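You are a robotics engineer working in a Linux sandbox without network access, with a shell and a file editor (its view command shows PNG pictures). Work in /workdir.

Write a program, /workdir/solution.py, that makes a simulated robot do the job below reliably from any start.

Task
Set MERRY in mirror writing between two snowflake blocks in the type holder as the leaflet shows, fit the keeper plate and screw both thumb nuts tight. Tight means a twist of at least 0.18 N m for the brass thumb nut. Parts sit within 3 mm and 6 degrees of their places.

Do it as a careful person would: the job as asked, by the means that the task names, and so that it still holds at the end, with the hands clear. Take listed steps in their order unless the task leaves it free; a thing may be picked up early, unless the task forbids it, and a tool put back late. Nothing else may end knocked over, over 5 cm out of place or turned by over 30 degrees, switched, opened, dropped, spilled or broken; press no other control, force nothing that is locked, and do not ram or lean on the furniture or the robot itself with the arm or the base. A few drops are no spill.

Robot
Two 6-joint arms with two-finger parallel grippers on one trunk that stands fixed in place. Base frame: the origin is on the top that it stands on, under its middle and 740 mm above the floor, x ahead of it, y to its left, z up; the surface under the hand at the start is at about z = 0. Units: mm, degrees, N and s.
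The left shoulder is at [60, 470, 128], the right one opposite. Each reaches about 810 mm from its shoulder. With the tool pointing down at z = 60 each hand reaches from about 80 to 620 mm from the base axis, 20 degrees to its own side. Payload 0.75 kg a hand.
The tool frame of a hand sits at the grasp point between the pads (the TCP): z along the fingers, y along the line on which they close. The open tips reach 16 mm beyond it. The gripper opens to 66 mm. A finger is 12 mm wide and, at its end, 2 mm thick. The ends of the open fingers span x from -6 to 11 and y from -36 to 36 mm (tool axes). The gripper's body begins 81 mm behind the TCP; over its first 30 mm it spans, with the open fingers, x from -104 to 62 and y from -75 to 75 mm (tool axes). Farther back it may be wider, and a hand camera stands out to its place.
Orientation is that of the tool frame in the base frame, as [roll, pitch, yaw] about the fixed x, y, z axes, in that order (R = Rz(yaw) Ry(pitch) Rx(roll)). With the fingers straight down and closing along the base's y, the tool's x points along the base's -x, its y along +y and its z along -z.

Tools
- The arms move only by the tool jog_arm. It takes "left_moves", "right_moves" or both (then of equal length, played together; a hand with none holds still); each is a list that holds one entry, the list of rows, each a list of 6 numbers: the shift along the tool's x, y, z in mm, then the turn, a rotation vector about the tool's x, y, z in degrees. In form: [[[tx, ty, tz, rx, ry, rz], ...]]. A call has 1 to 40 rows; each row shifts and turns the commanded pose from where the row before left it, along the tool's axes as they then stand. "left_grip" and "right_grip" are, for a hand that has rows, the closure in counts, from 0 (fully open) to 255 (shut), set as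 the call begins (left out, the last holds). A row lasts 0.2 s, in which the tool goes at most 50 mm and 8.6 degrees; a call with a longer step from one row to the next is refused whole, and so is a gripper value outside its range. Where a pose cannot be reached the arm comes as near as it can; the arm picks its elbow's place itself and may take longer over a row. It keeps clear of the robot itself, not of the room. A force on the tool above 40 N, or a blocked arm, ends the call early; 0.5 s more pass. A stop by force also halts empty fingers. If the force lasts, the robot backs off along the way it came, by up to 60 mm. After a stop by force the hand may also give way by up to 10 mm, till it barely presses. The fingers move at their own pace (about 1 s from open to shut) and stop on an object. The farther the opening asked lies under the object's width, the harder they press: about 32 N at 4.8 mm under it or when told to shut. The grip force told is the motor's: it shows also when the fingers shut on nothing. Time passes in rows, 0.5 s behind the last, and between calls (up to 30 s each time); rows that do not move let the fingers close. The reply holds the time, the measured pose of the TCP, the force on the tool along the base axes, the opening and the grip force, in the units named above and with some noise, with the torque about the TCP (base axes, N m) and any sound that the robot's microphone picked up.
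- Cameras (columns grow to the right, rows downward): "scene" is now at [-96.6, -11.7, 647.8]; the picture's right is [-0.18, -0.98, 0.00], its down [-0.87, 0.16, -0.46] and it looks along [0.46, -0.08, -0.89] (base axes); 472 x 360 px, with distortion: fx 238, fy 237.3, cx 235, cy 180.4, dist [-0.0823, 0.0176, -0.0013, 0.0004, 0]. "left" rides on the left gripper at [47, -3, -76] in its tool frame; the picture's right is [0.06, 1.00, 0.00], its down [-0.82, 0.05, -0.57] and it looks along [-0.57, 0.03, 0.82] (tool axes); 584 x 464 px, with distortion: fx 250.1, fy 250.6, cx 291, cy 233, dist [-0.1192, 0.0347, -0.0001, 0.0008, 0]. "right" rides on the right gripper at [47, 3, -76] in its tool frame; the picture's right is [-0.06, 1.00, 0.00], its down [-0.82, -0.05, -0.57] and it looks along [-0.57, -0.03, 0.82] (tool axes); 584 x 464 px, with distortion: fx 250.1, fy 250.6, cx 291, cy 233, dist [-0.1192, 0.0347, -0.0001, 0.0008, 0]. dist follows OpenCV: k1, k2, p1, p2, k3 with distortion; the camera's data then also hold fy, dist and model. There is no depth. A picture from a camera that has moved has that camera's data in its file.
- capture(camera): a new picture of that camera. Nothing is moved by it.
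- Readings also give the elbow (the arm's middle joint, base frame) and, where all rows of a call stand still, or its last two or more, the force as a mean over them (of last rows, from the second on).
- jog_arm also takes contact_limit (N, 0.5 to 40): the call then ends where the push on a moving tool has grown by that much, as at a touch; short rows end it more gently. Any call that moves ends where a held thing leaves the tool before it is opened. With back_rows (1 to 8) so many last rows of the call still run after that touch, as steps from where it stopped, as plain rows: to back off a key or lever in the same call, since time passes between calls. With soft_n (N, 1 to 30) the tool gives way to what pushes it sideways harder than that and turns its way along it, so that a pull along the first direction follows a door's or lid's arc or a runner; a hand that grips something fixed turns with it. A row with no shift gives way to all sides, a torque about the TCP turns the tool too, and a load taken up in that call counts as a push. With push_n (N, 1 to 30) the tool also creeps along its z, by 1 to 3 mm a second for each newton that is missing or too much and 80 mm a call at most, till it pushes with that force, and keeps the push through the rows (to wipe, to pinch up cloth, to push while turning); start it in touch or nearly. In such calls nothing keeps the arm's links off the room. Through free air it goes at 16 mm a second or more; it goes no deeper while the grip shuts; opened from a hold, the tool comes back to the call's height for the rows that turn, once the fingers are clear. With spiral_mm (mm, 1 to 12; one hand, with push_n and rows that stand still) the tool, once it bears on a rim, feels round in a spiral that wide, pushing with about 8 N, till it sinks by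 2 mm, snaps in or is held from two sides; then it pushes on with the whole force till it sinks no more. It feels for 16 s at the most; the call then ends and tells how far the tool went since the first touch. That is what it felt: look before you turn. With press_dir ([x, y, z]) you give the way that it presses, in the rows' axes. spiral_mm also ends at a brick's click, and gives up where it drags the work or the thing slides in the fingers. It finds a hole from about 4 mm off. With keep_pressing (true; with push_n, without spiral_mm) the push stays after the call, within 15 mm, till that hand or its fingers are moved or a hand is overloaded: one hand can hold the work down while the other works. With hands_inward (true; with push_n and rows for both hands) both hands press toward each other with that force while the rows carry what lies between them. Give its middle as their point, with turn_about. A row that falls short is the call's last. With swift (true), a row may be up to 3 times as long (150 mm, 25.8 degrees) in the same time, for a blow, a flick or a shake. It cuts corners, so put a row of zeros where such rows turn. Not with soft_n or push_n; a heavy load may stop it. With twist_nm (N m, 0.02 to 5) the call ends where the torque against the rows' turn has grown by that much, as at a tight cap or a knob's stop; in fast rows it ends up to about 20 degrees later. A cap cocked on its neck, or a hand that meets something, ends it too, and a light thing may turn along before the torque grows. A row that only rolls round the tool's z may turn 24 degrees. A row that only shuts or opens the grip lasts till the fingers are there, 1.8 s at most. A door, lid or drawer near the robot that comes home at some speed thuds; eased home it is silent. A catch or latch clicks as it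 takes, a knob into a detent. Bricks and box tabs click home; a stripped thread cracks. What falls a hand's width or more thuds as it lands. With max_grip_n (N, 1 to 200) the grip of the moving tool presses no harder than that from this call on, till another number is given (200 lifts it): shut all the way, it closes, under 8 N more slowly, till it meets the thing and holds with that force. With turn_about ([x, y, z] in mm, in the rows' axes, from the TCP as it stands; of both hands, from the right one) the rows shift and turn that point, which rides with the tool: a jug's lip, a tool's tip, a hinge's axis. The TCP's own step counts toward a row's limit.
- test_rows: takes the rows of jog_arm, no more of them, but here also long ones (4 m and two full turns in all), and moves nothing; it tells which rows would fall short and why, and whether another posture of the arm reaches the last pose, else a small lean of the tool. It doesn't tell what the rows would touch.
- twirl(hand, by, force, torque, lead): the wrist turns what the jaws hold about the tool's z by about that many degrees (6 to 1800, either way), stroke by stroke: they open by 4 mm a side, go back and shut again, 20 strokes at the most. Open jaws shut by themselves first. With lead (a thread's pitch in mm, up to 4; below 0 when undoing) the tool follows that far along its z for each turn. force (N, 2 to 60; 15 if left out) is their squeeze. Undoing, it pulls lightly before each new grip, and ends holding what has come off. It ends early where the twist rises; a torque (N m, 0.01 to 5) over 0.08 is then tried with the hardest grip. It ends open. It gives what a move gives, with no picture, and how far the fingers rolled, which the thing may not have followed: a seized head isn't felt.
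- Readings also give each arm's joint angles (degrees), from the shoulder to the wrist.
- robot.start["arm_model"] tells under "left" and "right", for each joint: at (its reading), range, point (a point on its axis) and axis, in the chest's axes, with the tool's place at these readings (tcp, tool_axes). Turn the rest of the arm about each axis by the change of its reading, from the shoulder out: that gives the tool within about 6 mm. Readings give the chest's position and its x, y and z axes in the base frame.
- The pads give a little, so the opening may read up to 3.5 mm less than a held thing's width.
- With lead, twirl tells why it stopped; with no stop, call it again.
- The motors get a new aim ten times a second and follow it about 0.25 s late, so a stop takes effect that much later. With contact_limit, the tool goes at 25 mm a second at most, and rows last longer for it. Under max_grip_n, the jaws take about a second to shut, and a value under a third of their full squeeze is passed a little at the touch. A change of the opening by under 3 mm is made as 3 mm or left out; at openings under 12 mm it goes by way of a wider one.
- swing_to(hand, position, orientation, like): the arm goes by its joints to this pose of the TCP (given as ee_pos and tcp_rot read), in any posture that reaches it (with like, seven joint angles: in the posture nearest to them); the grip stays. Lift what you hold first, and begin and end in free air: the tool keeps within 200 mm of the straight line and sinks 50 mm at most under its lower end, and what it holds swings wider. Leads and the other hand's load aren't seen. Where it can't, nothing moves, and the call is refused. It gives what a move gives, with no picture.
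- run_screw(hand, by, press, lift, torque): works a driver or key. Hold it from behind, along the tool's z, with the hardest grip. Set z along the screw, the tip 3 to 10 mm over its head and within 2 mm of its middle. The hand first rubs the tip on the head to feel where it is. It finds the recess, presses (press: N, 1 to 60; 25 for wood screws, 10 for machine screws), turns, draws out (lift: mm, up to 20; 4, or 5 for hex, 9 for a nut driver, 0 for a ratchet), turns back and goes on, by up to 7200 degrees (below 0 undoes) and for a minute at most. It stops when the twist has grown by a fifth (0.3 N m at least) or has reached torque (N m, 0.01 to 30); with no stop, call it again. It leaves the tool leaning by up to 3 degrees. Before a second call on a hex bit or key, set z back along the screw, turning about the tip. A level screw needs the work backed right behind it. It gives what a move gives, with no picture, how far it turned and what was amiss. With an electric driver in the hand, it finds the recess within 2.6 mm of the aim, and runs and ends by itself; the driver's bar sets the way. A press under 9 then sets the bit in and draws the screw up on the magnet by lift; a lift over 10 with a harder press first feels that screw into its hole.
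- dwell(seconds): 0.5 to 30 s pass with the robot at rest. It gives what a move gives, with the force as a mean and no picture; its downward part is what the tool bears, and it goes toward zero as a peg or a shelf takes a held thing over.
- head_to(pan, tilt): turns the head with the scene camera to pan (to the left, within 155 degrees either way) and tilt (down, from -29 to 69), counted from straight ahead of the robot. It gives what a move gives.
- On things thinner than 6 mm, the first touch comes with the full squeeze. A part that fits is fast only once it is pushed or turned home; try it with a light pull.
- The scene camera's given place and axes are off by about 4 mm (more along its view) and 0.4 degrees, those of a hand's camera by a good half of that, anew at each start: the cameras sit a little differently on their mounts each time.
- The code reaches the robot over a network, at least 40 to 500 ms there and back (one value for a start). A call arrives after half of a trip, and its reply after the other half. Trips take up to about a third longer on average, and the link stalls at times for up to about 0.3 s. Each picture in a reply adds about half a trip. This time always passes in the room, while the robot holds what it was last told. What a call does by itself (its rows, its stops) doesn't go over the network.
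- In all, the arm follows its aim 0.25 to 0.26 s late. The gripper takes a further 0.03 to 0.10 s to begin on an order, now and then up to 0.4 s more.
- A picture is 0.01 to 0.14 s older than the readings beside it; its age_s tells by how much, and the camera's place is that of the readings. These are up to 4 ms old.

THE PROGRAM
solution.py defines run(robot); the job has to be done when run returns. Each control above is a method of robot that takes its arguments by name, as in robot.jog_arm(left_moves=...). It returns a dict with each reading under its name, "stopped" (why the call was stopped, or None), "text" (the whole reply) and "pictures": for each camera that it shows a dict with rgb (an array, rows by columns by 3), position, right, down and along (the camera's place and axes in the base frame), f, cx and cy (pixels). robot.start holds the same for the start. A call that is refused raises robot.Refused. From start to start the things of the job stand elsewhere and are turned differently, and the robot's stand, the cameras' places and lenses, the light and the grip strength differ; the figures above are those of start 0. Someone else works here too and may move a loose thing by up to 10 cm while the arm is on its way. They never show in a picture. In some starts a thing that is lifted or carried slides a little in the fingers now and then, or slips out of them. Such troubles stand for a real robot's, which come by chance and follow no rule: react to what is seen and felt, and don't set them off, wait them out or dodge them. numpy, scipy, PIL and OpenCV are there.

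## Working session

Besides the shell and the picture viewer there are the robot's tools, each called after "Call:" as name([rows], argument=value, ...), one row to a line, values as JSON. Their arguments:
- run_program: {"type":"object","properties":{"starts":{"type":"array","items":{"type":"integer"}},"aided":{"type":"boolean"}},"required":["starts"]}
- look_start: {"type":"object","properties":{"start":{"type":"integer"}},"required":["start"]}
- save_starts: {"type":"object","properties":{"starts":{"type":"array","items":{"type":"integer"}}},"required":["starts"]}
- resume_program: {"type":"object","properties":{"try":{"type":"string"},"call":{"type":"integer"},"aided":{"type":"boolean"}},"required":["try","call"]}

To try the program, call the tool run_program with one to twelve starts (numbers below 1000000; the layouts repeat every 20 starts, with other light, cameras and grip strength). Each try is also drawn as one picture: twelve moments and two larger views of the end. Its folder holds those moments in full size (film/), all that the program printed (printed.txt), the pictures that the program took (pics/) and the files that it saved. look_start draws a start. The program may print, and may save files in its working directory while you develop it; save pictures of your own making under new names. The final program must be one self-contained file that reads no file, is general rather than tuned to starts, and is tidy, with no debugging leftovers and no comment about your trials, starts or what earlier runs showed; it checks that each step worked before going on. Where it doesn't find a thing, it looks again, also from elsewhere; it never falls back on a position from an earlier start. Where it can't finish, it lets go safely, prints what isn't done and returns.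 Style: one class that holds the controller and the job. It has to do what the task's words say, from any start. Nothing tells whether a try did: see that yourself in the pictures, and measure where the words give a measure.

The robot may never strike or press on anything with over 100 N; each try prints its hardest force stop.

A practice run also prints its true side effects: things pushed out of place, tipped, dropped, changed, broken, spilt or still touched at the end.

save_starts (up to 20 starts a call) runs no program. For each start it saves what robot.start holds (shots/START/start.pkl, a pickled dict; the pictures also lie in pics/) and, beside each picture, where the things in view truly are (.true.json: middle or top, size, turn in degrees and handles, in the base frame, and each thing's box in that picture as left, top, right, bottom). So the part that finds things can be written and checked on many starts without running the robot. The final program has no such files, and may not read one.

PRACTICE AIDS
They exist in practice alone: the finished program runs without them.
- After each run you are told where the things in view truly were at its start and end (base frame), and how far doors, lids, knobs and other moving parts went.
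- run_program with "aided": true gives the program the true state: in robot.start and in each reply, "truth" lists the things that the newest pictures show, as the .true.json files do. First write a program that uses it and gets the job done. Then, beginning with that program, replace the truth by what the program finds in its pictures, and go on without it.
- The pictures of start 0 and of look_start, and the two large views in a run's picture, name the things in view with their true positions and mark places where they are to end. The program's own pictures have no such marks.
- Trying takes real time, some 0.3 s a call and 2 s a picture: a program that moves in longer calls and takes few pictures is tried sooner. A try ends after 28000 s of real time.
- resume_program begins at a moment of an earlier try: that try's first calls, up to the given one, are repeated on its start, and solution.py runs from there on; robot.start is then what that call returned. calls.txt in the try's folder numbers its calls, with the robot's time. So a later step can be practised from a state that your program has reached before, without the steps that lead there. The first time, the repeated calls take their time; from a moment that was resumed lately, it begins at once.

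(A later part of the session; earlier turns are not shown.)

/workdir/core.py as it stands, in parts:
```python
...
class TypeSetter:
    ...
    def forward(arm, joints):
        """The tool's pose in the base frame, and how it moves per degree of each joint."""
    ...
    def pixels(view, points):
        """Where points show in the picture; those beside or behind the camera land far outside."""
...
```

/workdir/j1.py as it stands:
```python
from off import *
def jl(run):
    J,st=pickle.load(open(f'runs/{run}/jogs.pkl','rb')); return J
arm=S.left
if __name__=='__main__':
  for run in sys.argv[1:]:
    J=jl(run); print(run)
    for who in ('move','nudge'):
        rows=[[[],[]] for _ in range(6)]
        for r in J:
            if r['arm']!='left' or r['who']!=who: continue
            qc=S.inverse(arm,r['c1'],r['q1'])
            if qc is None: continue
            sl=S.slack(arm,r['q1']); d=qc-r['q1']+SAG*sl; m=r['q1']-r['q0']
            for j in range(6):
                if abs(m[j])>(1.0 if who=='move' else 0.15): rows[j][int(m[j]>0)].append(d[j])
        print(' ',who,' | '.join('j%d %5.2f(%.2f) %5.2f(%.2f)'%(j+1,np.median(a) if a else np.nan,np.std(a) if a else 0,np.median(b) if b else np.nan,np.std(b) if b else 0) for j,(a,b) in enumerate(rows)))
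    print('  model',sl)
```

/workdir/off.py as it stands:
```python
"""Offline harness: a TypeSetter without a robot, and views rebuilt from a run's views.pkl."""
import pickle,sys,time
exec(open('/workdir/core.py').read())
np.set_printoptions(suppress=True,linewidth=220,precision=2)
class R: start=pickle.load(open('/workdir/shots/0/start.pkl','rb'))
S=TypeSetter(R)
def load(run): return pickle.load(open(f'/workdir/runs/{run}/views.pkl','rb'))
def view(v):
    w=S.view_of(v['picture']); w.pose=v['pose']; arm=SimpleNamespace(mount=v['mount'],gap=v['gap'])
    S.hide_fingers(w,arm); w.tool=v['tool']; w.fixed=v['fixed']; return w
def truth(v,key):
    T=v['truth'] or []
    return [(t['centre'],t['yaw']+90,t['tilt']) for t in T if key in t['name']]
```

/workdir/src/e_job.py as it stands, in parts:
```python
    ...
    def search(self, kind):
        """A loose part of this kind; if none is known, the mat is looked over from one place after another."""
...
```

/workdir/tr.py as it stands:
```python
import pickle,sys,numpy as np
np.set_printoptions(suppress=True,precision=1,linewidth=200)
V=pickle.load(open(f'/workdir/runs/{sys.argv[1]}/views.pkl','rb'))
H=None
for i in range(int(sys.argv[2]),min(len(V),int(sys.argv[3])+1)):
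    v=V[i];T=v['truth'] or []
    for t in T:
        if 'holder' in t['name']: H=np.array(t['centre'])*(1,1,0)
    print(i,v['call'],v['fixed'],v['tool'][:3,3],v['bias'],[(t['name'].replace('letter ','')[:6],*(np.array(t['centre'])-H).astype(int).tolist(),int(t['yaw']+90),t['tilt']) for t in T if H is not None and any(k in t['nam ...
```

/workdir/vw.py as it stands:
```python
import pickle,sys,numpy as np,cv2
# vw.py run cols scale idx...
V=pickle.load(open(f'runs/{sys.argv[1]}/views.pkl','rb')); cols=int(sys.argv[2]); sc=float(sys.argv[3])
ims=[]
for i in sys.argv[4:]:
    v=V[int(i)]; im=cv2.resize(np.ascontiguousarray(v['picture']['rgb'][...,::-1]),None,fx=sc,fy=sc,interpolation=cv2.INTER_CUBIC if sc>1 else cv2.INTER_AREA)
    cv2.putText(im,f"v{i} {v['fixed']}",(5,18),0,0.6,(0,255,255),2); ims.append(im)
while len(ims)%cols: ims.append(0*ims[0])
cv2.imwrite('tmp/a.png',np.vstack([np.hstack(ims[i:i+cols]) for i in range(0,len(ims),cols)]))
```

Call:
run_program(starts=[23,26,27,28,29,30,31,32,33,34,35,36], aided=true)

```text
start 23: the program ran to its end; ended at 931 s after 560 calls; force stops 0; side effects: none; picture: runs/022_start23/film.png
truly, at the start (base frame, mm): snowflake type block middle [288.0, 148.0, 20.0], turned -90.0 degrees; letter m type block middle [164.0, 200.0, 20.0], turned -90.0 degrees; letter e type block middle [350.0, 200.0, 20.0], turned -90.0 degrees; letter r type block middle [164.0, 96.0, 20.0], turned -90.0 degrees; letter r type block middle [350.0, 148.0, 20.0], turned -90.0 degrees; letter y type block middle [215.0, 202.0, 20.0], turned 28.0 degrees; snowflake type block middle [164.0, 148.0, 20.0], turned -90.0 degrees; keeper plate middle [355.0, -100.0, 23.0], turned -90.0 degrees; brass thumb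 nut middle [280.0, -275.0, 16.0], turned -90.0 degrees; brass thumb nut middle [210.0, -275.0, 16.0], turned -90.0 degrees; leaflet middle [515.0, -108.0, 133.0], turned -89.0 degrees; iron type holder middle [250.0, -60.0, 26.0], turned -90.0 degrees; type project board middle [250.0, -60.0, 10.0], turned -90.0 degrees; letter n type block middle [288.0, 200.0, 20.0], turned -90.0 degrees; letter l type block middle [226.0, 148.0, 20.0], turned -90.0 degrees
truly, at the end (base frame, mm): snowflake type block middle [249.0, -126.0, 25.0], turned -90.0 degrees; letter m type block middle [249.0, -104.0, 25.0], turned -90.0 degrees; letter e type block middle [249.0, -82.0, 25.0], turned -90.0 degrees; letter r type block middle [249.0, -38.0, 25.0], turned -90.0 degrees; letter r type block middle [249.0, -60.0, 25.0], turned -90.0 degrees; letter y type block middle [249.0, -16.0, 25.0], turned -90.0 degrees; snowflake type block middle [249.0, 6.0, 25.0], turned -90.0 degrees; keeper plate middle [249.0, -58.0, 22.0], turned -90.0 degrees; brass thumb nut middle [249.0, -171.0, 32.0], turned -168.0 degrees; brass thumb nut middle [249.0, 53.0, 32.0], turned -98.0 degrees; letter n type block middle [287.0, 200.0, 20.0], turned -90.0 degrees; tin middle [125.0, -655.0, 12.0], turned -90.0 degrees; letter l type block middle [225.0, 148.0, 20.0], turned -90.0 degrees; snowman middle [30.0, -650.0, 31.0], turned -90.0 degrees; leaflet middle [515.0, -108.0, 133.0], turned -89.0 degrees; iron type holder middle [249.0, -59.0, 26.0], turned -90.0 degrees
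Trouble: stopped in row 4 (left hand): the held thing left the tool; the commanded pose is now the measured one
Done.

start 26: the program ran to its end; ended at 987 s after 620 calls; force stops 0; side effects: none; picture: runs/022_start26/film.png
truly, at the start (base frame, mm): snowflake type block middle [288.0, 148.0, 20.0], turned -90.0 degrees; letter m type block middle [164.0, 200.0, 20.0], turned -90.0 degrees; letter e type block middle [350.0, 200.0, 20.0], turned -90.0 degrees; letter r type block middle [164.0, 96.0, 20.0], turned -90.0 degrees; letter r type block middle [350.0, 148.0, 20.0], turned -90.0 degrees; letter y type block middle [226.0, 200.0, 20.0], turned -90.0 degrees; snowflake type block middle [177.0, 156.0, 20.0], turned 115.0 degrees; keeper plate middle [355.0, -100.0, 23.0], turned -90.0 degrees; brass thumb nut middle [280.0, -275.0, 16.0], turned -90.0 degrees; brass thumb nut middle [210.0, -275.0, 16.0], turned -90.0 degrees; iron type holder middle [250.0, -60.0, 26.0], turned -90.0 degrees; type project board middle [250.0, -60.0, 10.0], turned -90.0 degrees; leaflet middle [525.0, -76.0, 133.0], turned -88.0 degrees; letter n type block middle [288.0, 200.0, 20.0], turned -90.0 degrees; letter l type block middle [226.0, 148.0, 20.0], turned -90.0 degrees
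truly, at the end (base frame, mm): snowflake type block middle [249.0, -126.0, 25.0], turned -90.0 degrees; letter m type block middle [249.0, -104.0, 25.0], turned -90.0 degrees; letter e type block middle [249.0, -82.0, 25.0], turned -90.0 degrees; letter r type block middle [250.0, -38.0, 25.0], turned -90.0 degrees; letter r type block middle [250.0, -60.0, 25.0], turned -90.0 degrees; letter y type block middle [250.0, -16.0, 25.0], turned -90.0 degrees; snowflake type block middle [250.0, 6.0, 25.0], turned 90.0 degrees; keeper plate middle [249.0, -60.0, 22.0], turned -90.0 degrees; brass thumb nut middle [249.0, -171.0, 32.0], turned -174.0 degrees; brass thumb nut middle [249.0, 53.0, 32.0], turned -111.0 degrees; letter n type block middle [288.0, 200.0, 20.0], turned -90.0 degrees; tin middle [125.0, -655.0, 12.0], turned -90.0 degrees; letter l type block middle [226.0, 148.0, 20.0], turned -90.0 degrees; snowman middle [30.0, -650.0, 31.0], turned -90.0 degrees; iron type holder middle [249.0, -59.0, 26.0], turned -90.0 degrees; type project board middle [250.0, -60.0, 10.0], turned -90.0 degrees
Done.

start 27: the program ran to its end; ended at 861 s after 493 calls; force stops 0; side effects: none; picture: runs/022_start27/film.png
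truly, at the start (base frame, mm): snowflake type block middle [288.0, 148.0, 20.0], turned -90.0 degrees; letter m type block middle [164.0, 200.0, 20.0], turned -90.0 degrees; letter e type block middle [350.0, 200.0, 20.0], turned -90.0 degrees; letter r type block middle [164.0, 96.0, 20.0], turned -90.0 degrees; letter r type block middle [350.0, 148.0, 20.0], turned -90.0 degrees; letter y type block middle [226.0, 200.0, 20.0], turned -90.0 degrees; snowflake type block middle [164.0, 148.0, 20.0], turned -90.0 degrees; keeper plate middle [355.0, -100.0, 23.0], turned -90.0 degrees; brass thumb nut middle [280.0, -275.0, 16.0], turned -90.0 degrees; brass thumb nut middle [210.0, -275.0, 16.0], turned -90.0 degrees; leaflet middle [525.0, -75.0, 133.0], turned -87.0 degrees; iron type holder middle [250.0, -60.0, 26.0], turned -90.0 degrees; type project board middle [250.0, -60.0, 10.0], turned -90.0 degrees; letter n type block middle [288.0, 200.0, 20.0], turned -90.0 degrees; letter l type block middle [226.0, 148.0, 20.0], turned -90.0 degrees
truly, at the end (base frame, mm): snowflake type block middle [249.0, -125.0, 25.0], turned -90.0 degrees; letter m type block middle [249.0, -104.0, 25.0], turned -90.0 degrees; letter e type block middle [249.0, -82.0, 25.0], turned -90.0 degrees; letter r type block middle [249.0, -38.0, 25.0], turned -90.0 degrees; letter r type block middle [249.0, -60.0, 25.0], turned -90.0 degrees; letter y type block middle [249.0, -16.0, 25.0], turned -90.0 degrees; snowflake type block middle [249.0, 6.0, 25.0], turned -90.0 degrees; keeper plate middle [249.0, -60.0, 22.0], turned -90.0 degrees; brass thumb nut middle [248.0, -171.0, 32.0], turned -171.0 degrees; brass thumb nut middle [249.0, 53.0, 32.0], turned -143.0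 degrees; letter n type block middle [287.0, 201.0, 20.0], turned -90.0 degrees; tin middle [125.0, -655.0, 12.0], turned -90.0 degrees; letter l type block middle [225.0, 149.0, 20.0], turned -90.0 degrees; snowman middle [30.0, -650.0, 31.0], turned -90.0 degrees; iron type holder middle [248.0, -59.0, 26.0], turned -90.0 degrees; type project board middle [249.0, -59.0, 10.0], turned -90.0 degrees
Trouble: stopped in row 8 (right hand): the held thing left the tool; the commanded pose is now the measured one
Done.

start 28: the program ran to its end; ended at 820 s after 524 calls; force stops 0; side effects: none; picture: runs/022_start28/film.png
truly, at the start (base frame, mm): snowflake type block middle [288.0, 148.0, 20.0], turned -90.0 degrees; letter m type block middle [164.0, 200.0, 20.0], turned -90.0 degrees; letter e type block middle [350.0, 200.0, 20.0], turned -90.0 degrees; letter r type block middle [164.0, 96.0, 20.0], turned -90.0 degrees; letter r type block middle [350.0, 148.0, 20.0], turned -90.0 degrees; letter y type block middle [226.0, 200.0, 20.0], turned -90.0 degrees; snowflake type block middle [182.0, 151.0, 20.0], turned -175.0 degrees; keeper plate middle [355.0, -100.0, 23.0], turned -90.0 degrees; brass thumb nut middle [280.0, -275.0, 16.0], turned -90.0 degrees; brass thumb nut middle [210.0, -275.0, 16.0], turned -90.0 degrees; letter n type block middle [288.0, 200.0, 20.0], turned -90.0 degrees; leaflet middle [528.0, -123.0, 133.0], turned -93.0 degrees; iron type holder middle [250.0, -60.0, 26.0], turned -90.0 degrees; type project board middle [250.0, -60.0, 10.0], turned -90.0 degrees; letter l type block middle [226.0, 148.0, 20.0], turned -90.0 degrees
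truly, at the end (base frame, mm): snowflake type block middle [248.0, -127.0, 25.0], turned -91.0 degrees; letter m type block middle [248.0, -105.0, 25.0], turned -91.0 degrees; letter e type block middle [248.0, -83.0, 25.0], turned -91.0 degrees; letter r type block middle [249.0, -39.0, 25.0], turned -90.0 degrees; letter r type block middle [248.0, -61.0, 25.0], turned -90.0 degrees; letter y type block middle [249.0, -18.0, 25.0], turned -90.0 degrees; snowflake type block middle [249.0, 4.0, 25.0], turned -90.0 degrees; keeper plate middle [249.0, -59.0, 22.0], turned -90.0 degrees; brass thumb nut middle [248.0, -172.0, 32.0], turned -175.0 degrees; brass thumb nut middle [249.0, 52.0, 32.0], turned -113.0 degrees; letter n type block middle [287.0, 199.0, 20.0], turned -90.0 degrees; tin middle [125.0, -655.0, 12.0], turned -90.0 degrees; letter l type block middle [225.0, 147.0, 20.0], turned -90.0 degrees; snowman middle [30.0, -650.0, 31.0], turned -90.0 degrees; leaflet middle [528.0, -123.0, 133.0], turned -93.0 degrees; iron type holder middle [248.0, -60.0, 26.0], turned -90.0 degrees
Done.

start 29: the program ran to its end; ended at 781 s after 501 calls; force stops 0; side effects: none; picture: runs/022_start29/film.png
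truly, at the start (base frame, mm): snowflake type block middle [288.0, 148.0, 20.0], turned -90.0 degrees; letter m type block middle [151.0, 189.0, 20.0], turned -62.0 degrees; letter e type block middle [350.0, 200.0, 20.0], turned -90.0 degrees; letter r type block middle [164.0, 96.0, 20.0], turned -90.0 degrees; letter r type block middle [336.0, 157.0, 20.0], turned -67.0 degrees; letter y type block middle [226.0, 200.0, 20.0], turned -90.0 degrees; snowflake type block middle [164.0, 148.0, 20.0], turned -90.0 degrees; keeper plate middle [355.0, -100.0, 23.0], turned -90.0 degrees; brass thumb nut middle [261.0, -255.0, 16.0], turned -100.0 degrees; brass thumb nut middle [210.0, -275.0, 16.0], turned -90.0 degrees; leaflet middle [512.0, -114.0, 133.0], turned -91.0 degrees; iron type holder middle [250.0, -60.0, 26.0], turned -90.0 degrees; type project board middle [250.0, -60.0, 10.0], turned -90.0 degrees; letter n type block middle [288.0, 200.0, 20.0], turned -90.0 degrees; letter l type block middle [226.0, 148.0, 20.0], turned -90.0 degrees
truly, at the end (base frame, mm): snowflake type block middle [249.0, -126.0, 25.0], turned -90.0 degrees; letter m type block middle [249.0, -104.0, 25.0], turned -90.0 degrees; letter e type block middle [249.0, -82.0, 25.0], turned -90.0 degrees; letter r type block middle [249.0, -38.0, 25.0], turned -90.0 degrees; letter r type block middle [249.0, -60.0, 25.0], turned -90.0 degrees; letter y type block middle [249.0, -17.0, 25.0], turned -90.0 degrees; snowflake type block middle [249.0, 6.0, 25.0], turned -90.0 degrees; keeper plate middle [250.0, -58.0, 22.0], turned -90.0 degrees; brass thumb nut middle [249.0, -171.0, 32.0], turned 176.0 degrees; brass thumb nut middle [249.0, 53.0, 32.0], turned -120.0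 degrees; letter n type block middle [287.0, 200.0, 20.0], turned -90.0 degrees; tin middle [125.0, -655.0, 12.0], turned -90.0 degrees; letter l type block middle [225.0, 148.0, 20.0], turned -90.0 degrees; leaflet middle [512.0, -114.0, 133.0], turned -91.0 degrees; iron type holder middle [249.0, -59.0, 26.0], turned -90.0 degrees; type project board middle [249.0, -60.0, 10.0], turned -90.0 degrees
Trouble: the snowflake is no longer where it was seen
Trouble: the snowflake is no longer where it was seen
Done.

start 30: the program ran to its end; ended at 24 s after 32 calls; force stops 0; side effects: none; picture: runs/022_start30/film.png
truly, at the start (base frame, mm): snowflake type block middle [288.0, 148.0, 20.0], turned -90.0 degrees; letter m type block middle [164.0, 200.0, 20.0], turned -90.0 degrees; letter e type block middle [342.0, 212.0, 20.0], turned 127.0 degrees; letter r type block middle [164.0, 96.0, 20.0], turned -90.0 degrees; letter r type block middle [350.0, 148.0, 20.0], turned -90.0 degrees; letter y type block middle [226.0, 200.0, 20.0], turned -90.0 degrees; snowflake type block middle [164.0, 148.0, 20.0], turned -90.0 degrees; keeper plate middle [355.0, -100.0, 23.0], turned -90.0 degrees; brass thumb nut middle [280.0, -275.0, 16.0], turned -90.0 degrees; brass thumb nut middle [210.0, -275.0, 16.0], turned -90.0 degrees; leaflet middle [526.0, -99.0, 133.0], turned -86.0 degrees; letter n type block middle [288.0, 200.0, 20.0], turned -90.0 degrees; iron type holder middle [250.0, -60.0, 26.0], turned -90.0 degrees; type project board middle [250.0, -60.0, 10.0], turned -90.0 degrees; letter l type block middle [226.0, 148.0, 20.0], turned -90.0 degrees
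truly, at the end (base frame, mm): snowflake type block middle [288.0, 148.0, 20.0], turned -90.0 degrees; letter m type block middle [164.0, 200.0, 20.0], turned -90.0 degrees; letter e type block middle [342.0, 212.0, 20.0], turned 127.0 degrees; letter r type block middle [164.0, 96.0, 20.0], turned -90.0 degrees; letter r type block middle [350.0, 148.0, 20.0], turned -90.0 degrees; letter y type block middle [226.0, 200.0, 20.0], turned -90.0 degrees; snowflake type block middle [164.0, 148.0, 20.0], turned -90.0 degrees; keeper plate middle [355.0, -100.0, 23.0], turned -90.0 degrees; brass thumb nut middle [280.0, -275.0, 16.0], turned -90.0 degrees; brass thumb nut middle [210.0, -275.0, 16.0], turned -90.0 degrees; letter n type block middle [288.0, 200.0, 20.0], turned -90.0 degrees; tin middle [125.0, -655.0, 12.0], turned -90.0 degrees; letter l type block middle [226.0, 148.0, 20.0], turned -90.0 degrees; snowman middle [30.0, -650.0, 31.0], turned -90.0 degrees; leaflet middle [526.0, -99.0, 133.0], turned -86.0 degrees; iron type holder middle [250.0, -60.0, 26.0], turned -90.0 degrees
Trouble: the right camera does not show its fingers
Trouble: the right camera does not show its fingers
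Trouble: the right camera does not show its fingers
Trouble: the right camera does not show its fingers
Trouble: the right camera does not show its fingers
Trouble: the right camera does not show its fingers
Trouble: the right camera does not show its fingers
Trouble: the right camera does not show its fingers
Not done: finding the board, setting the blocks, fitting the keeper plate, tightening the right thumb nut, tightening the left thumb nut

start 31: the program ran to its end; ended at 1026 s after 592 calls; force stops 0; side effects: none; picture: runs/022_start31/film.png
truly, at the start (base frame, mm): snowflake type block middle [338.0, 148.0, 20.0], turned -90.0 degrees; letter m type block middle [214.0, 200.0, 20.0], turned -90.0 degrees; letter e type block middle [410.0, 212.0, 20.0], turned 147.0 degrees; letter r type block middle [214.0, 96.0, 20.0], turned -90.0 degrees; letter r type block middle [400.0, 148.0, 20.0], turned -90.0 degrees; letter y type block middle [276.0, 200.0, 20.0], turned -90.0 degrees; snowflake type block middle [214.0, 148.0, 20.0], turned -90.0 degrees; keeper plate middle [405.0, -100.0, 23.0], turned -90.0 degrees; brass thumb nut middle [330.0, -275.0, 16.0], turned -90.0 degrees; brass thumb nut middle [260.0, -275.0, 16.0], turned -90.0 degrees; iron type holder middle [300.0, -60.0, 26.0], turned -90.0 degrees; type project board middle [300.0, -60.0, 10.0], turned -90.0 degrees; letter n type block middle [338.0, 200.0, 20.0], turned -90.0 degrees; letter l type block middle [276.0, 148.0, 20.0], turned -90.0 degrees; leaflet middle [563.0, -3.0, 133.0], turned -88.0 degrees
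truly, at the end (base frame, mm): snowflake type block middle [299.0, -125.0, 25.0], turned -90.0 degrees; letter m type block middle [299.0, -103.0, 25.0], turned -90.0 degrees; letter e type block middle [299.0, -81.0, 25.0], turned -90.0 degrees; letter r type block middle [299.0, -38.0, 25.0], turned -90.0 degrees; letter r type block middle [299.0, -59.0, 25.0], turned -90.0 degrees; letter y type block middle [299.0, -16.0, 25.0], turned -90.0 degrees; snowflake type block middle [299.0, 7.0, 25.0], turned -90.0 degrees; keeper plate middle [300.0, -57.0, 22.0], turned -90.0 degrees; brass thumb nut middle [299.0, -170.0, 32.0], turned -174.0 degrees; brass thumb nut middle [299.0, 54.0, 32.0], turned -117.0 degrees; tin middle [175.0, -655.0, 12.0], turned -90.0 degrees; letter n type block middle [337.0, 201.0, 20.0], turned -90.0 degrees; snowman middle [80.0, -650.0, 31.0], turned -90.0 degrees; letter l type block middle [275.0, 149.0, 20.0], turned -90.0 degrees; cube middle [-15.0, -655.0, 18.0], turned -78.0 degrees; iron type holder middle [299.0, -58.0, 26.0], turned -90.0 degrees
Trouble: something is in the way beside the E
Trouble: something is in the way beside the E
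Trouble: something is in the way beside the E
Trouble: something is in the way beside the E
Trouble: something is in the way beside the E
Trouble: something is in the way beside the E
Trouble: the thumb nut is no longer where it was seen
Done.

start 32: the program ran to its end; ended at 868 s after 527 calls; force stops 0; side effects: none; picture: runs/022_start32/film.png
truly, at the start (base frame, mm): snowflake type block middle [277.0, 151.0, 20.0], turned 24.0 degrees; letter m type block middle [162.0, 184.0, 20.0], turned -94.0 degrees; letter e type block middle [350.0, 200.0, 20.0], turned -90.0 degrees; letter r type block middle [164.0, 96.0, 20.0], turned -90.0 degrees; letter r type block middle [350.0, 148.0, 20.0], turned -90.0 degrees; letter y type block middle [226.0, 200.0, 20.0], turned -90.0 degrees; snowflake type block middle [164.0, 148.0, 20.0], turned -90.0 degrees; keeper plate middle [355.0, -100.0, 23.0], turned -90.0 degrees; brass thumb nut middle [280.0, -275.0, 16.0], turned -90.0 degrees; brass thumb nut middle [210.0, -275.0, 16.0], turned -90.0 degrees; leaflet middle [530.0, -43.0, 133.0], turned -90.0 degrees; letter n type block middle [288.0, 200.0, 20.0], turned -90.0 degrees; iron type holder middle [250.0, -60.0, 26.0], turned -90.0 degrees; type project board middle [250.0, -60.0, 10.0], turned -90.0 degrees; letter l type block middle [226.0, 148.0, 20.0], turned -90.0 degrees
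truly, at the end (base frame, mm): snowflake type block middle [249.0, -125.0, 25.0], turned 90.0 degrees; letter m type block middle [249.0, -104.0, 25.0], turned -90.0 degrees; letter e type block middle [249.0, -82.0, 25.0], turned -90.0 degrees; letter r type block middle [249.0, -38.0, 25.0], turned -90.0 degrees; letter r type block middle [249.0, -60.0, 25.0], turned -90.0 degrees; letter y type block middle [249.0, -16.0, 25.0], turned -90.0 degrees; snowflake type block middle [249.0, 6.0, 25.0], turned -90.0 degrees; keeper plate middle [250.0, -60.0, 22.0], turned -90.0 degrees; brass thumb nut middle [249.0, 53.0, 32.0], turned -133.0 degrees; brass thumb nut middle [248.0, -171.0, 32.0], turned -173.0 degrees; letter n type block middle [287.0, 200.0, 20.0], turned -90.0 degrees; tin middle [125.0, -655.0, 12.0], turned -90.0 degrees; letter l type block middle [225.0, 148.0, 20.0], turned -90.0 degrees; iron type holder middle [248.0, -59.0, 26.0], turned -90.0 degrees; type project board middle [249.0, -60.0, 10.0], turned -90.0 degrees
Trouble: stopped in row 4 (right hand): the held thing left the tool; the commanded pose is now the measured one
Done.

start 33: the program ran to its end; ended at 1130 s after 649 calls; force stops 0; side effects: none; picture: runs/022_start33/film.png
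truly, at the start (base frame, mm): snowflake type block middle [288.0, 148.0, 20.0], turned -90.0 degrees; letter m type block middle [164.0, 200.0, 20.0], turned -90.0 degrees; letter e type block middle [337.0, 209.0, 20.0], turned -30.0 degrees; letter r type block middle [164.0, 96.0, 20.0], turned -90.0 degrees; letter r type block middle [350.0, 148.0, 20.0], turned -90.0 degrees; letter y type block middle [226.0, 200.0, 20.0], turned -90.0 degrees; snowflake type block middle [164.0, 148.0, 20.0], turned -90.0 degrees; keeper plate middle [355.0, -100.0, 23.0], turned -90.0 degrees; brass thumb nut middle [280.0, -275.0, 16.0], turned -90.0 degrees; brass thumb nut middle [210.0, -275.0, 16.0], turned -90.0 degrees; letter n type block middle [288.0, 200.0, 20.0], turned -90.0 degrees; iron type holder middle [250.0, -60.0, 26.0], turned -90.0 degrees; type project board middle [250.0, -60.0, 10.0], turned -90.0 degrees; letter l type block middle [226.0, 148.0, 20.0], turned -90.0 degrees; leaflet middle [523.0, -135.0, 133.0], turned -93.0 degrees
truly, at the end (base frame, mm): snowflake type block middle [249.0, -126.0, 25.0], turned -90.0 degrees; letter m type block middle [250.0, -104.0, 26.0], turned -90.0 degrees; letter e type block middle [249.0, -83.0, 26.0], turned -90.0 degrees; letter r type block middle [249.0, -39.0, 26.0], turned -90.0 degrees; letter r type block middle [249.0, -61.0, 26.0], turned -90.0 degrees; letter y type block middle [249.0, -17.0, 26.0], turned -90.0 degrees; snowflake type block middle [249.0, 6.0, 26.0], turned -90.0 degrees; keeper plate middle [249.0, -59.0, 22.0], turned -90.0 degrees; brass thumb nut middle [276.0, -282.0, 21.0], turned 172.0 degrees; brass thumb nut middle [249.0, -172.0, 32.0], turned -169.0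 degrees; letter n type block middle [288.0, 200.0, 20.0], turned -90.0 degrees; tin middle [125.0, -655.0, 12.0], turned -90.0 degrees; letter l type block middle [226.0, 148.0, 20.0], turned -90.0 degrees; snowman middle [30.0, -650.0, 31.0], turned -90.0 degrees; leaflet middle [523.0, -135.0, 133.0], turned -93.0 degrees; iron type holder middle [249.0, -60.0, 26.0], turned -90.0 degrees
Trouble: the E is no longer where it was seen
Trouble: stopped in row 6 (right hand): the held thing left the tool; the commanded pose is now the measured one
Trouble: the thumb nut is not in sight
Trouble: the thumb nut is not in sight
Trouble: the thumb nut is not in sight
Trouble: the thumb nut is not in sight
Trouble: the thumb nut is not in sight
Trouble: the thumb nut is not in sight
Trouble: the thumb nut is not in sight
Trouble: the thumb nut is not in sight
Not done: tightening the left thumb nut

start 34: the program ran to its end; ended at 881 s after 500 calls; force stops 0; side effects: none; picture: runs/022_start34/film.png
truly, at the start (base frame, mm): snowflake type block middle [370.0, 180.0, 20.0], turned 168.0 degrees; letter m type block middle [264.0, 250.0, 20.0], turned -90.0 degrees; letter e type block middle [450.0, 250.0, 20.0], turned -90.0 degrees; letter r type block middle [264.0, 146.0, 20.0], turned -90.0 degrees; letter r type block middle [430.0, 178.0, 20.0], turned -91.0 degrees; letter y type block middle [326.0, 250.0, 20.0], turned -90.0 degrees; snowflake type block middle [264.0, 198.0, 20.0], turned -90.0 degrees; keeper plate middle [455.0, -50.0, 23.0], turned -90.0 degrees; brass thumb nut middle [380.0, -225.0, 16.0], turned -90.0 degrees; brass thumb nut middle [310.0, -225.0, 16.0], turned -90.0 degrees; tin middle [225.0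, -605.0, 12.0], turned -90.0 degrees; letter n type block middle [388.0, 250.0, 20.0], turned -90.0 degrees; letter l type block middle [326.0, 198.0, 20.0], turned -90.0 degrees; snowman middle [130.0, -600.0, 31.0], turned -90.0 degrees; iron type holder middle [350.0, -10.0, 26.0], turned -90.0 degrees; type project board middle [350.0, -10.0, 10.0], turned -90.0 degrees
truly, at the end (base frame, mm): snowflake type block middle [349.0, -77.0, 25.0], turned 90.0 degrees; letter m type block middle [349.0, -55.0, 25.0], turned -90.0 degrees; letter e type block middle [349.0, -33.0, 25.0], turned -90.0 degrees; letter r type block middle [350.0, 11.0, 25.0], turned -90.0 degrees; letter r type block middle [349.0, -11.0, 25.0], turned -90.0 degrees; letter y type block middle [350.0, 32.0, 25.0], turned -90.0 degrees; snowflake type block middle [350.0, 55.0, 25.0], turned -90.0 degrees; keeper plate middle [350.0, -9.0, 22.0], turned -91.0 degrees; brass thumb nut middle [349.0, -122.0, 32.0], turned -176.0 degrees; brass thumb nut middle [350.0, 102.0, 32.0], turned -121.0 degrees; tin middle [225.0, -605.0, 12.0], turned -90.0 degrees; letter n type block middle [388.0, 250.0, 20.0], turned -90.0 degrees; snowman middle [130.0, -600.0, 31.0], turned -90.0 degrees; letter l type block middle [326.0, 198.0, 20.0], turned -90.0 degrees; cube middle [35.0, -605.0, 18.0], turned -78.0 degrees
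Done.

start 35: the program ran to its end; ended at 942 s after 542 calls; force stops 0; side effects: none; picture: runs/022_start35/film.png
truly, at the start (base frame, mm): snowflake type block middle [288.0, 148.0, 20.0], turned -90.0 degrees; letter m type block middle [164.0, 200.0, 20.0], turned -90.0 degrees; letter e type block middle [350.0, 200.0, 20.0], turned -90.0 degrees; letter r type block middle [164.0, 96.0, 20.0], turned -90.0 degrees; letter r type block middle [335.0, 132.0, 20.0], turned -135.0 degrees; letter y type block middle [218.0, 195.0, 20.0], turned 158.0 degrees; snowflake type block middle [164.0, 148.0, 20.0], turned -90.0 degrees; keeper plate middle [355.0, -100.0, 23.0], turned -90.0 degrees; brass thumb nut middle [271.0, -256.0, 16.0], turned -165.0 degrees; brass thumb nut middle [210.0, -275.0, 16.0], turned -90.0 degrees; leaflet middle [530.0, -85.0, 133.0], turned -90.0 degrees; iron type holder middle [250.0, -60.0, 26.0], turned -90.0 degrees; type project board middle [250.0, -60.0, 10.0], turned -90.0 degrees; letter n type block middle [288.0, 200.0, 20.0], turned -90.0 degrees; letter l type block middle [226.0, 148.0, 20.0], turned -90.0 degrees
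truly, at the end (base frame, mm): snowflake type block middle [249.0, -126.0, 25.0], turned -90.0 degrees; letter m type block middle [250.0, -104.0, 25.0], turned -90.0 degrees; letter e type block middle [250.0, -82.0, 25.0], turned -90.0 degrees; letter r type block middle [250.0, -38.0, 25.0], turned -90.0 degrees; letter r type block middle [250.0, -60.0, 25.0], turned -90.0 degrees; letter y type block middle [250.0, -17.0, 25.0], turned -90.0 degrees; snowflake type block middle [250.0, 5.0, 25.0], turned -90.0 degrees; keeper plate middle [250.0, -59.0, 22.0], turned -91.0 degrees; brass thumb nut middle [249.0, -172.0, 32.0], turned 122.0 degrees; brass thumb nut middle [250.0, 52.0, 32.0], turned -122.0 degrees; letter n type block middle [288.0, 200.0, 20.0], turned -90.0 degrees; tin middle [125.0, -655.0, 12.0], turned -90.0 degrees; letter l type block middle [226.0, 148.0, 20.0], turned -90.0 degrees; snowman middle [30.0, -650.0, 31.0], turned -90.0 degrees; iron type holder middle [249.0, -60.0, 26.0], turned -90.0 degrees; type project board middle [250.0, -60.0, 10.0], turned -90.0 degrees
Done.

start 36: the program ran to its end; ended at 863 s after 501 calls; force stops 0; side effects: none; picture: runs/022_start36/film.png
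truly, at the start (base frame, mm): snowflake type block middle [290.0, 138.0, 20.0], turned 96.0 degrees; letter m type block middle [171.0, 206.0, 20.0], turned -81.0 degrees; letter e type block middle [358.0, 206.0, 20.0], turned -96.0 degrees; letter r type block middle [164.0, 96.0, 20.0], turned -90.0 degrees; letter r type block middle [350.0, 148.0, 20.0], turned -90.0 degrees; letter y type block middle [226.0, 200.0, 20.0], turned -90.0 degrees; snowflake type block middle [164.0, 148.0, 20.0], turned -90.0 degrees; keeper plate middle [355.0, -100.0, 23.0], turned -90.0 degrees; brass thumb nut middle [280.0, -275.0, 16.0], turned -90.0 degrees; brass thumb nut middle [210.0, -275.0, 16.0], turned -90.0 degrees; leaflet middle [519.0, -102.0, 133.0], turned -91.0 degrees; iron type holder middle [250.0, -60.0, 26.0], turned -90.0 degrees; type project board middle [250.0, -60.0, 10.0], turned -90.0 degrees; letter n type block middle [288.0, 200.0, 20.0], turned -90.0 degrees; letter l type block middle [226.0, 148.0, 20.0], turned -90.0 degrees
truly, at the end (base frame, mm): snowflake type block middle [249.0, -125.0, 25.0], turned 90.0 degrees; letter m type block middle [249.0, -104.0, 25.0], turned -90.0 degrees; letter e type block middle [249.0, -82.0, 25.0], turned -90.0 degrees; letter r type block middle [249.0, -38.0, 25.0], turned -90.0 degrees; letter r type block middle [249.0, -60.0, 25.0], turned -90.0 degrees; letter y type block middle [249.0, -16.0, 25.0], turned -90.0 degrees; snowflake type block middle [249.0, 6.0, 25.0], turned -90.0 degrees; keeper plate middle [249.0, -58.0, 22.0], turned -90.0 degrees; brass thumb nut middle [248.0, -171.0, 32.0], turned -175.0 degrees; brass thumb nut middle [249.0, 53.0, 32.0], turned -100.0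 degrees; letter n type block middle [287.0, 200.0, 20.0], turned -90.0 degrees; tin middle [125.0, -655.0, 12.0], turned -90.0 degrees; letter l type block middle [225.0, 148.0, 20.0], turned -90.0 degrees; snowman middle [30.0, -650.0, 31.0], turned -90.0 degrees; leaflet middle [519.0, -102.0, 133.0], turned -91.0 degrees; iron type holder middle [248.0, -59.0, 26.0], turned -90.0 degrees
Trouble: something is in the way beside the E
Trouble: the R is no longer where it was seen
Done.
```

```bash
cd /workdir && for s in 23 27 32 33; do echo == $s; grep -h -B4 -A3 "!!" runs/022_start$s/out.txt | cut -c1-200; done; python3 - <<'E'
from j1 import *
for s in (23,27,32,33):
    J=jl(f'022_start{s}'); V=load(f'022_start{s}')
    n=[int(l[1:].split()[0]) for l in open(f'runs/022_start{s}/out.txt') if '!!' in l][0]
    vi=max(i for i,v in enumerate(V) if v['call']<=n); B=np.linalg.inv(V[vi]['board'])
    for r in J:
        if n-3<=r['call']<n:
            a=getattr(S,r['arm']); print(s,r['call'],r['who'],r['n'],r['load'],(B@S.forward(a,r['q0'])[0])[:3,3],'->',(B@S.forward(a,r['q1'])[0])[:3,3],'cmd',(B@r['c1'])[:3,3])
E
```

```text
== 23
[369 v89]    face 27.20 True 0.90 0 [-0.   0.2  0.3  0.3  0.2 -0. ]
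[373 v90]    face 26.90 True 0.82 0 [ 0.3 -0.4 -1.6  0.6 -0.4 -0. ]
[387 v93] grip thumb nut 26.70 True 0.80 [-0.2  0.5  2.6  0.1 -0.   0.4]
[387 v93]    face 26.70 True 0.82 0 [-0.2  0.3 -0.3  0.4  0.7 -0. ]
[388 v93] !! jog_arm ['stopped in row 4 (left hand): the held thing left the tool; the commanded pose is now the measured one']
[388 v93] TROUBLE stopped in row 4 (left hand): the held thing left the tool; the commanded pose is now the measured one
[393 v94]   nut True 0.26 [ -0.7 111.7  25.7] tool [  0.9 111.4  67. ]
[407 v100] shift thumb nut right [-94.2 -46.    8.    0.    0.    0. ] [-90. -30.]
== 27
[344 v86]   nut True 0.21 [  0.4 113.7  32.1] tool [  0.6 112.1  66.6]
[344 v86] shift thumb nut right [ -40.  -214.9    8.     0.     0.     0. ] [-80. -30.]
[355 v89] grip thumb nut 26.90 True 0.86 [-0.3 -0.   0.7 -0.  -0.1  0.4]
[355 v89]    face 26.90 True 0.87 0 [-0.1  0.5  0.4  1.1  0.5 -0. ]
[357 v89] !! jog_arm ['stopped in row 8 (right hand): the held thing left the tool; the commanded pose is now the measured one']
[357 v89] TROUBLE stopped in row 8 (right hand): the held thing left the tool; the commanded pose is now the measured one
[363 v90]   nut True 0.24 [  0.2 114.4  27.6] tool [ -0.  111.2  65.4]
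[377 v96] shift thumb nut right [-74.9 -87.9   8.    0.    0.    0. ] [-80. -30.]
== 32
[267 v65] plate 0.92 [-0.6 -0.4  0.3 -0.   0.8  0.3]
[271 v66]   nut True 0.19 [  -0.4 -114.    33. ] tool [   0.2 -111.7   67.2]
[283 v70] grip thumb nut 26.90 True 0.88 [-0.1  0.8  1.9  0.1 -0.3  0.4]
[283 v70]    face 26.90 True 0.88 0 [-0.2 -0.1 -0.1 -0.1  0.8  0. ]
[284 v70] !! jog_arm ['stopped in row 4 (right hand): the held thing left the tool; the commanded pose is now the measured one']
[284 v70] TROUBLE stopped in row 4 (right hand): the held thing left the tool; the commanded pose is now the measured one
[289 v71]   nut True 0.23 [  -1.9 -113.3   34. ] tool [  -0.  -112.5   64.5]
[299 v74] grip thumb nut 26.90 True 0.80 [ 0.   0.3  0.6  0.   0.1 -0.2]
== 33
[272 v71]   nut True 0.23 [  -0.3 -111.1   28.8] tool [  -2.  -113.    68.9]
[275 v71] LOOK 72 [-2.   4.3 -1.6  0.5 -0.6 -0.2] (array([12, 11]), array([1538.3, 1186.9])) 1 [250.2 -60.    0.4] (np.int64(80), (0.9939759036144579), (0.3673979921699242))
[284 v75] grip thumb nut 26.90 True 0.88 [-0.1  0.3  2.5 -0.3 -0.   0.2]
[284 v75]    face 26.90 True 0.90 0 [-0.1  0.3  0.3  0.5  0.3 -0. ]
[286 v75] !! jog_arm ['stopped in row 6 (right hand): the held thing left the tool; the commanded pose is now the measured one']
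[286 v75] TROUBLE stopped in row 6 (right hand): the held thing left the tool; the commanded pose is now the measured one
[291 v76]   nut True 0.20 [  -0.6 -113.1   22.9] tool [   2.2 -110.5   65.3]
[301 v79] grip thumb nut 26.90 True 0.87 [-0.1  0.   1.7 -0.1 -0.  -0. ]
23 385 set_gap 0 None [-95.75 -46.38  29.61] -> [-95.74 -45.08  24.21] cmd [-93.93 -41.82  20.99]
23 387 move 3 thumb nut [-95.74 -45.08  24.21] -> [-95.85 -45.97  82.81] cmd [-95.35 -44.94  79.71]
27 355 move 3 thumb nut [ -41.33 -218.63   26.26] -> [ -40.53 -218.83   79.86] cmd [ -38.36 -217.22   87.01]
27 356 move 8 thumb nut [ -40.53 -218.83   79.86] -> [-78.18 -39.94  78.4 ] cmd [-80.1  -31.77  80.41]
32 281 set_gap 0 None [  31.96 -206.9    26.71] -> [  32.27 -207.19   25.71] cmd [  31.03 -208.08   25.02]
32 283 move 3 thumb nut [  32.27 -207.19   25.71] -> [  33.66 -205.97   80.52] cmd [  34.3  -204.9    88.76]
33 284 move 3 thumb nut [  28.03 -210.56   26.96] -> [  27.44 -212.17   80.68] cmd [  29.37 -208.13   90.14]
33 285 move 5 thumb nut [  27.44 -212.17   80.68] -> [  -3.64 -109.26   82.29] cmd [  -2.92 -106.42   80.99]
```

```bash
cd /workdir && cat > sl.py <<'E'
import sys,glob,re,numpy as np
for d in sorted(sum([glob.glob(f'runs/{r}_start*') for r in sys.argv[1:]],[])):
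    kind=None;first=False;ev=[];n=0
    for l in open(d+'/out.txt'):
        m=re.search(r'\] grip (\S+)',l)
        if m: kind=m.group(1); first=True; n+=1; k=0; continue
        m=re.search(r'v(\d+)\]\s+face (\S+) (\S+) (\S+) (\d) \[(.*)\]',l)
        if m:
            o=np.array(m.group(6).split(),float); k+=1
            if not first and (np.abs(o[:3]).max()>1.8 or np.abs(o[3:]).max()>3): ev.append(f"#{n} {kind} k{k} v{m.group(1)} {o.tolist()}")
            first=False
        if 'left the tool' in l and '!!' in l: ev.append(f'#{n} {kind} DROP')
    print(d[5:],n,ev)
E
python3 sl.py 019 020 021 022
```

```text
019_start20 12 []
019_start21 11 []
019_start22 12 ['#11 thumb k2 v117 [0.4, -0.3, -1.9, 0.5, -0.8, -0.0]', '#12 thumb k8 v127 [0.1, -0.8, 3.1, 2.7, 0.6, -0.0]', '#12 thumb k9 v128 [-0.0, 1.7, -4.0, -3.8, -0.7, 0.0]']
019_start23 10 ['#3 E k2 v19 [0.3, -0.1, -2.4, -0.1, 0.0, 0.4]']
019_start24 12 []
019_start25 11 []
020_start20 3 []
020_start21 4 []
020_start22 3 []
020_start25 3 []
021_start21 7 []
021_start22 7 []
022_start23 13 ['#4 R k2 v27 [0.2, -0.1, -2.0, -0.0, -0.0, 0.4]', '#5 R k2 v38 [0.4, -0.4, -3.1, -0.1, 0.0, 0.6]', '#6 Y k2 v45 [0.3, -0.4, -2.8, -0.1, 0.0, 0.6]', '#11 thumb DROP']
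022_start26 14 []
022_start27 12 ['#10 thumb DROP']
022_start28 11 ['#11 thumb k2 v100 [-0.1, 1.1, -1.9, -1.2, -0.2, 0.0]']
022_start29 11 []
022_start30 0 []
022_start31 13 []
022_start32 12 ['#9 thumb DROP']
022_start33 10 ['#3 E k2 v24 [0.6, -1.4, -5.2, -0.1, -0.0, 0.5]', '#5 R k2 v42 [0.2, -0.2, -2.5, -0.1, -0.0, 0.6]', '#9 thumb DROP']
022_start34 11 []
022_start35 12 []
022_start36 12 []
```

```bash
cd /workdir && python3 tr.py 022_start33 75 80 nut | cut -c1-200; grep -n "TROUBLE\|shift" runs/022_start33/out.txt | head -8; python3 tr.py 022_start33 95 99 nut | cut -c1-200; python3 vw.py 022_start33 3 0.7 76 77 78 96 97 98
```

```text
75 284 True [  29.2 -214.6   25.7] [ 0.5  0.5 -0.3 -2.7  0.9 -0.1] [('brass ', 30, -215, 16, 0, 0), ('brass ', -39, -215, 16, 0, 0)]
76 291 True [   2.2 -110.5   65.3] [ 0.2  0.9 -0.6 -2.4  1.  -0.6] [('brass ', 27, -223, 21, 262, 90), ('brass ', -39, -215, 16, 0, 0)]
77 295 True [ -41.2 -215.    78.5] [ 0.6  0.8 -0.3 -2.6  0.7 -0.2] [('brass ', 27, -223, 21, 262, 90), ('brass ', -39, -215, 16, 0, 0)]
78 297 True [ -39.5 -215.4   50.3] [ 0.5  0.8 -0.4 -2.7  0.8 -0.2] [('brass ', 27, -223, 21, 262, 90), ('brass ', -39, -215, 16, 0, 0)]
79 301 True [ -40.4 -214.8   26.1] [ 0.5  0.7 -0.4 -2.8  0.9 -0.1] [('brass ', 27, -223, 21, 262, 90), ('brass ', -40, -215, 16, 0, 0)]
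80 304 True [  -1.  -111.4   82.7] [ 0.3  0.9 -0.6 -2.5  0.9 -0.6] [('brass ', 27, -223, 21, 262, 90), ('brass ', -1, -112, 72, 0, 0)]
29:[74 v18] TROUBLE the E is no longer where it was seen
117:[286 v75] TROUBLE stopped in row 6 (right hand): the held thing left the tool; the commanded pose is now the measured one
157:[417 v108] TROUBLE the thumb nut is not in sight
159:[450 v122] TROUBLE the thumb nut is not in sight
161:[483 v136] TROUBLE the thumb nut is not in sight
163:[516 v150] TROUBLE the thumb nut is not in sight
165:[549 v164] TROUBLE the thumb nut is not in sight
167:[582 v178] TROUBLE the thumb nut is not in sight
95 388 True [  0.1 107.9  66.9] [ 1.5  0.6 -0.4 -3.7 -1.3  1.1] [('brass ', 27, -222, 21, 262, 90), ('brass ', 0, -112, 32, -79, 0)]
96 392 True [   1.7 -309.8  140.9] [ 1.   0.2  0.1 -2.   0.1 -0.2] [('brass ', 27, -222, 21, 262, 90), ('brass ', 0, -112, 32, -79, 0)]
97 394 True [ -59.8 -344.6  139.9] [ 1.5  0.   0.2 -2.   0.   0.4] [('brass ', 27, -222, 21, 262, 90), ('brass ', 0, -112, 32, -79, 0)]
98 396 True [  58.7 -355.4  140.6] [ 0.5 -0.2  0.4 -1.8  0.4 -0.6] [('brass ', 27, -222, 21, 262, 90), ('brass ', 0, -112, 32, -79, 0)]
99 398 True [ -57.6 -251.3  137. ] [ 1.   0.5  0.1 -2.5  0.2 -0. ] [('brass ', 27, -222, 21, 262, 90), ('brass ', 0, -112, 32, -79, 0)]
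```

View /workdir/tmp/a.png

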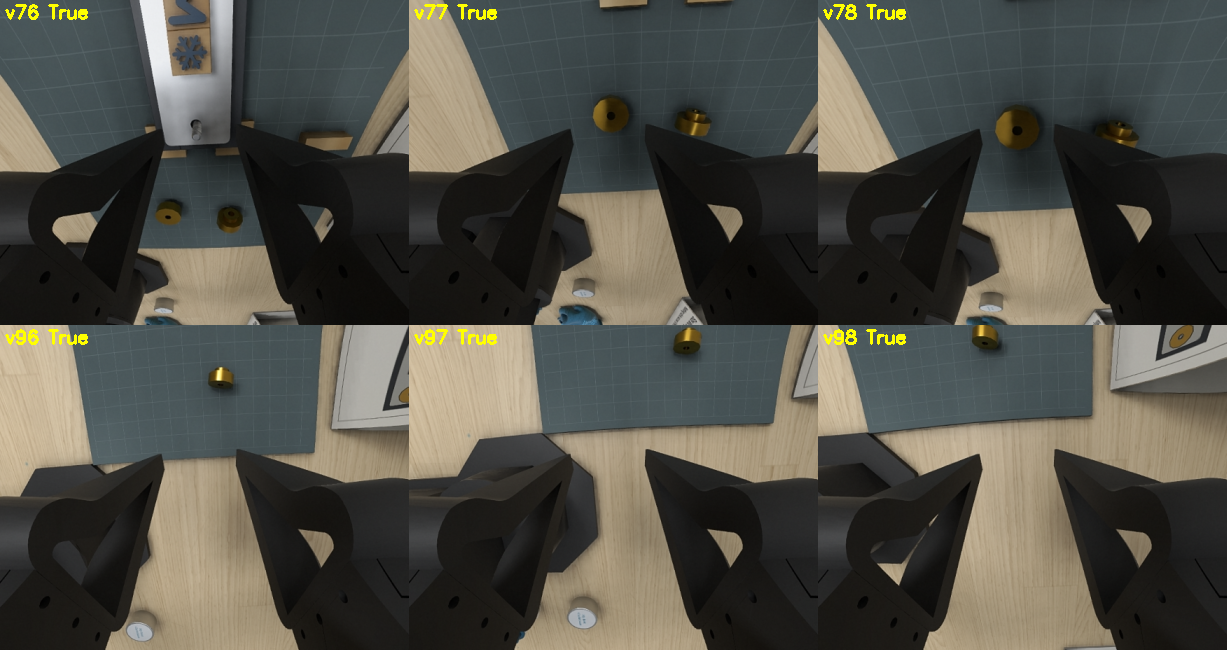

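```bash
cd /workdir && cat > n2.py <<'E'
from off import *
V=load('022_start33')
t=[t for t in V[77]['truth'] if 'nut' in t['name']]; print(t)
ims=[]
for i in (76,77,78,79,96,97,98,99,100,101):
    v=V[i]; w=view(v); p=S.pixels(w,np.array([26.5,-222.3,21.])); d=np.linalg.norm(w.pose[:3,3]-(27,-222,21)); r=int(26*w.lens[0,0]/d)
    im=cv2.getRectSubPix(v['picture']['rgb'],(2*r,2*r),tuple(map(float,p)))
    im=cv2.resize((im*1.6).clip(0,255).astype(np.uint8)[...,::-1],(240,240),interpolation=cv2.INTER_CUBIC); cv2.putText(im,f'v{i}',(3,15),0,0.5,(255,255,255),1); ims.append(im)
    print(i,w.pose[:3,3],p)
cv2.imwrite('tmp/a.png',np.vstack([np.hstack(ims[:5]),np.hstack(ims[5:])]))
E
python3 n2.py
```

```text
[{'name': 'brass thumb nut', 'centre': [276.0, -283.0, 21.0], 'size': [28.0, 28.0, 15.0], 'yaw': 172.0, 'tilt': 90, 'foot_top_z': [3.0, 39.0]}, {'name': 'brass thumb nut', 'centre': [210.0, -275.0, 16.0], 'size': [28.0, 28.0, 15.0], 'yaw': -90.0, 'tilt': 0, 'foot_top_z': [8.0, 23.0]}]
76 [  7.69 -63.39 140.09] [328.09 311.13]
77 [ -36.47 -168.52  153.78] [405.8  170.94]
78 [ -34.2  -168.86  125.54] [426.04 191.93]
79 [ -35.08 -168.4   101.35] [454.49 220.59]
96 [   6.08 -292.43  227.67] [315.58  74.35]
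97 [ -54.61 -327.32  226.68] [397.28  21.26]
98 [  64.37 -337.42  227.14] [238.59  14.48]
99 [ -53.1  -231.77  223.26] [394.04 144.71]
100 [  63.63 -233.9   228.63] [250.69 155.37]
101 [ -51.24 -132.3   223.41] [388.85 263.75]
```

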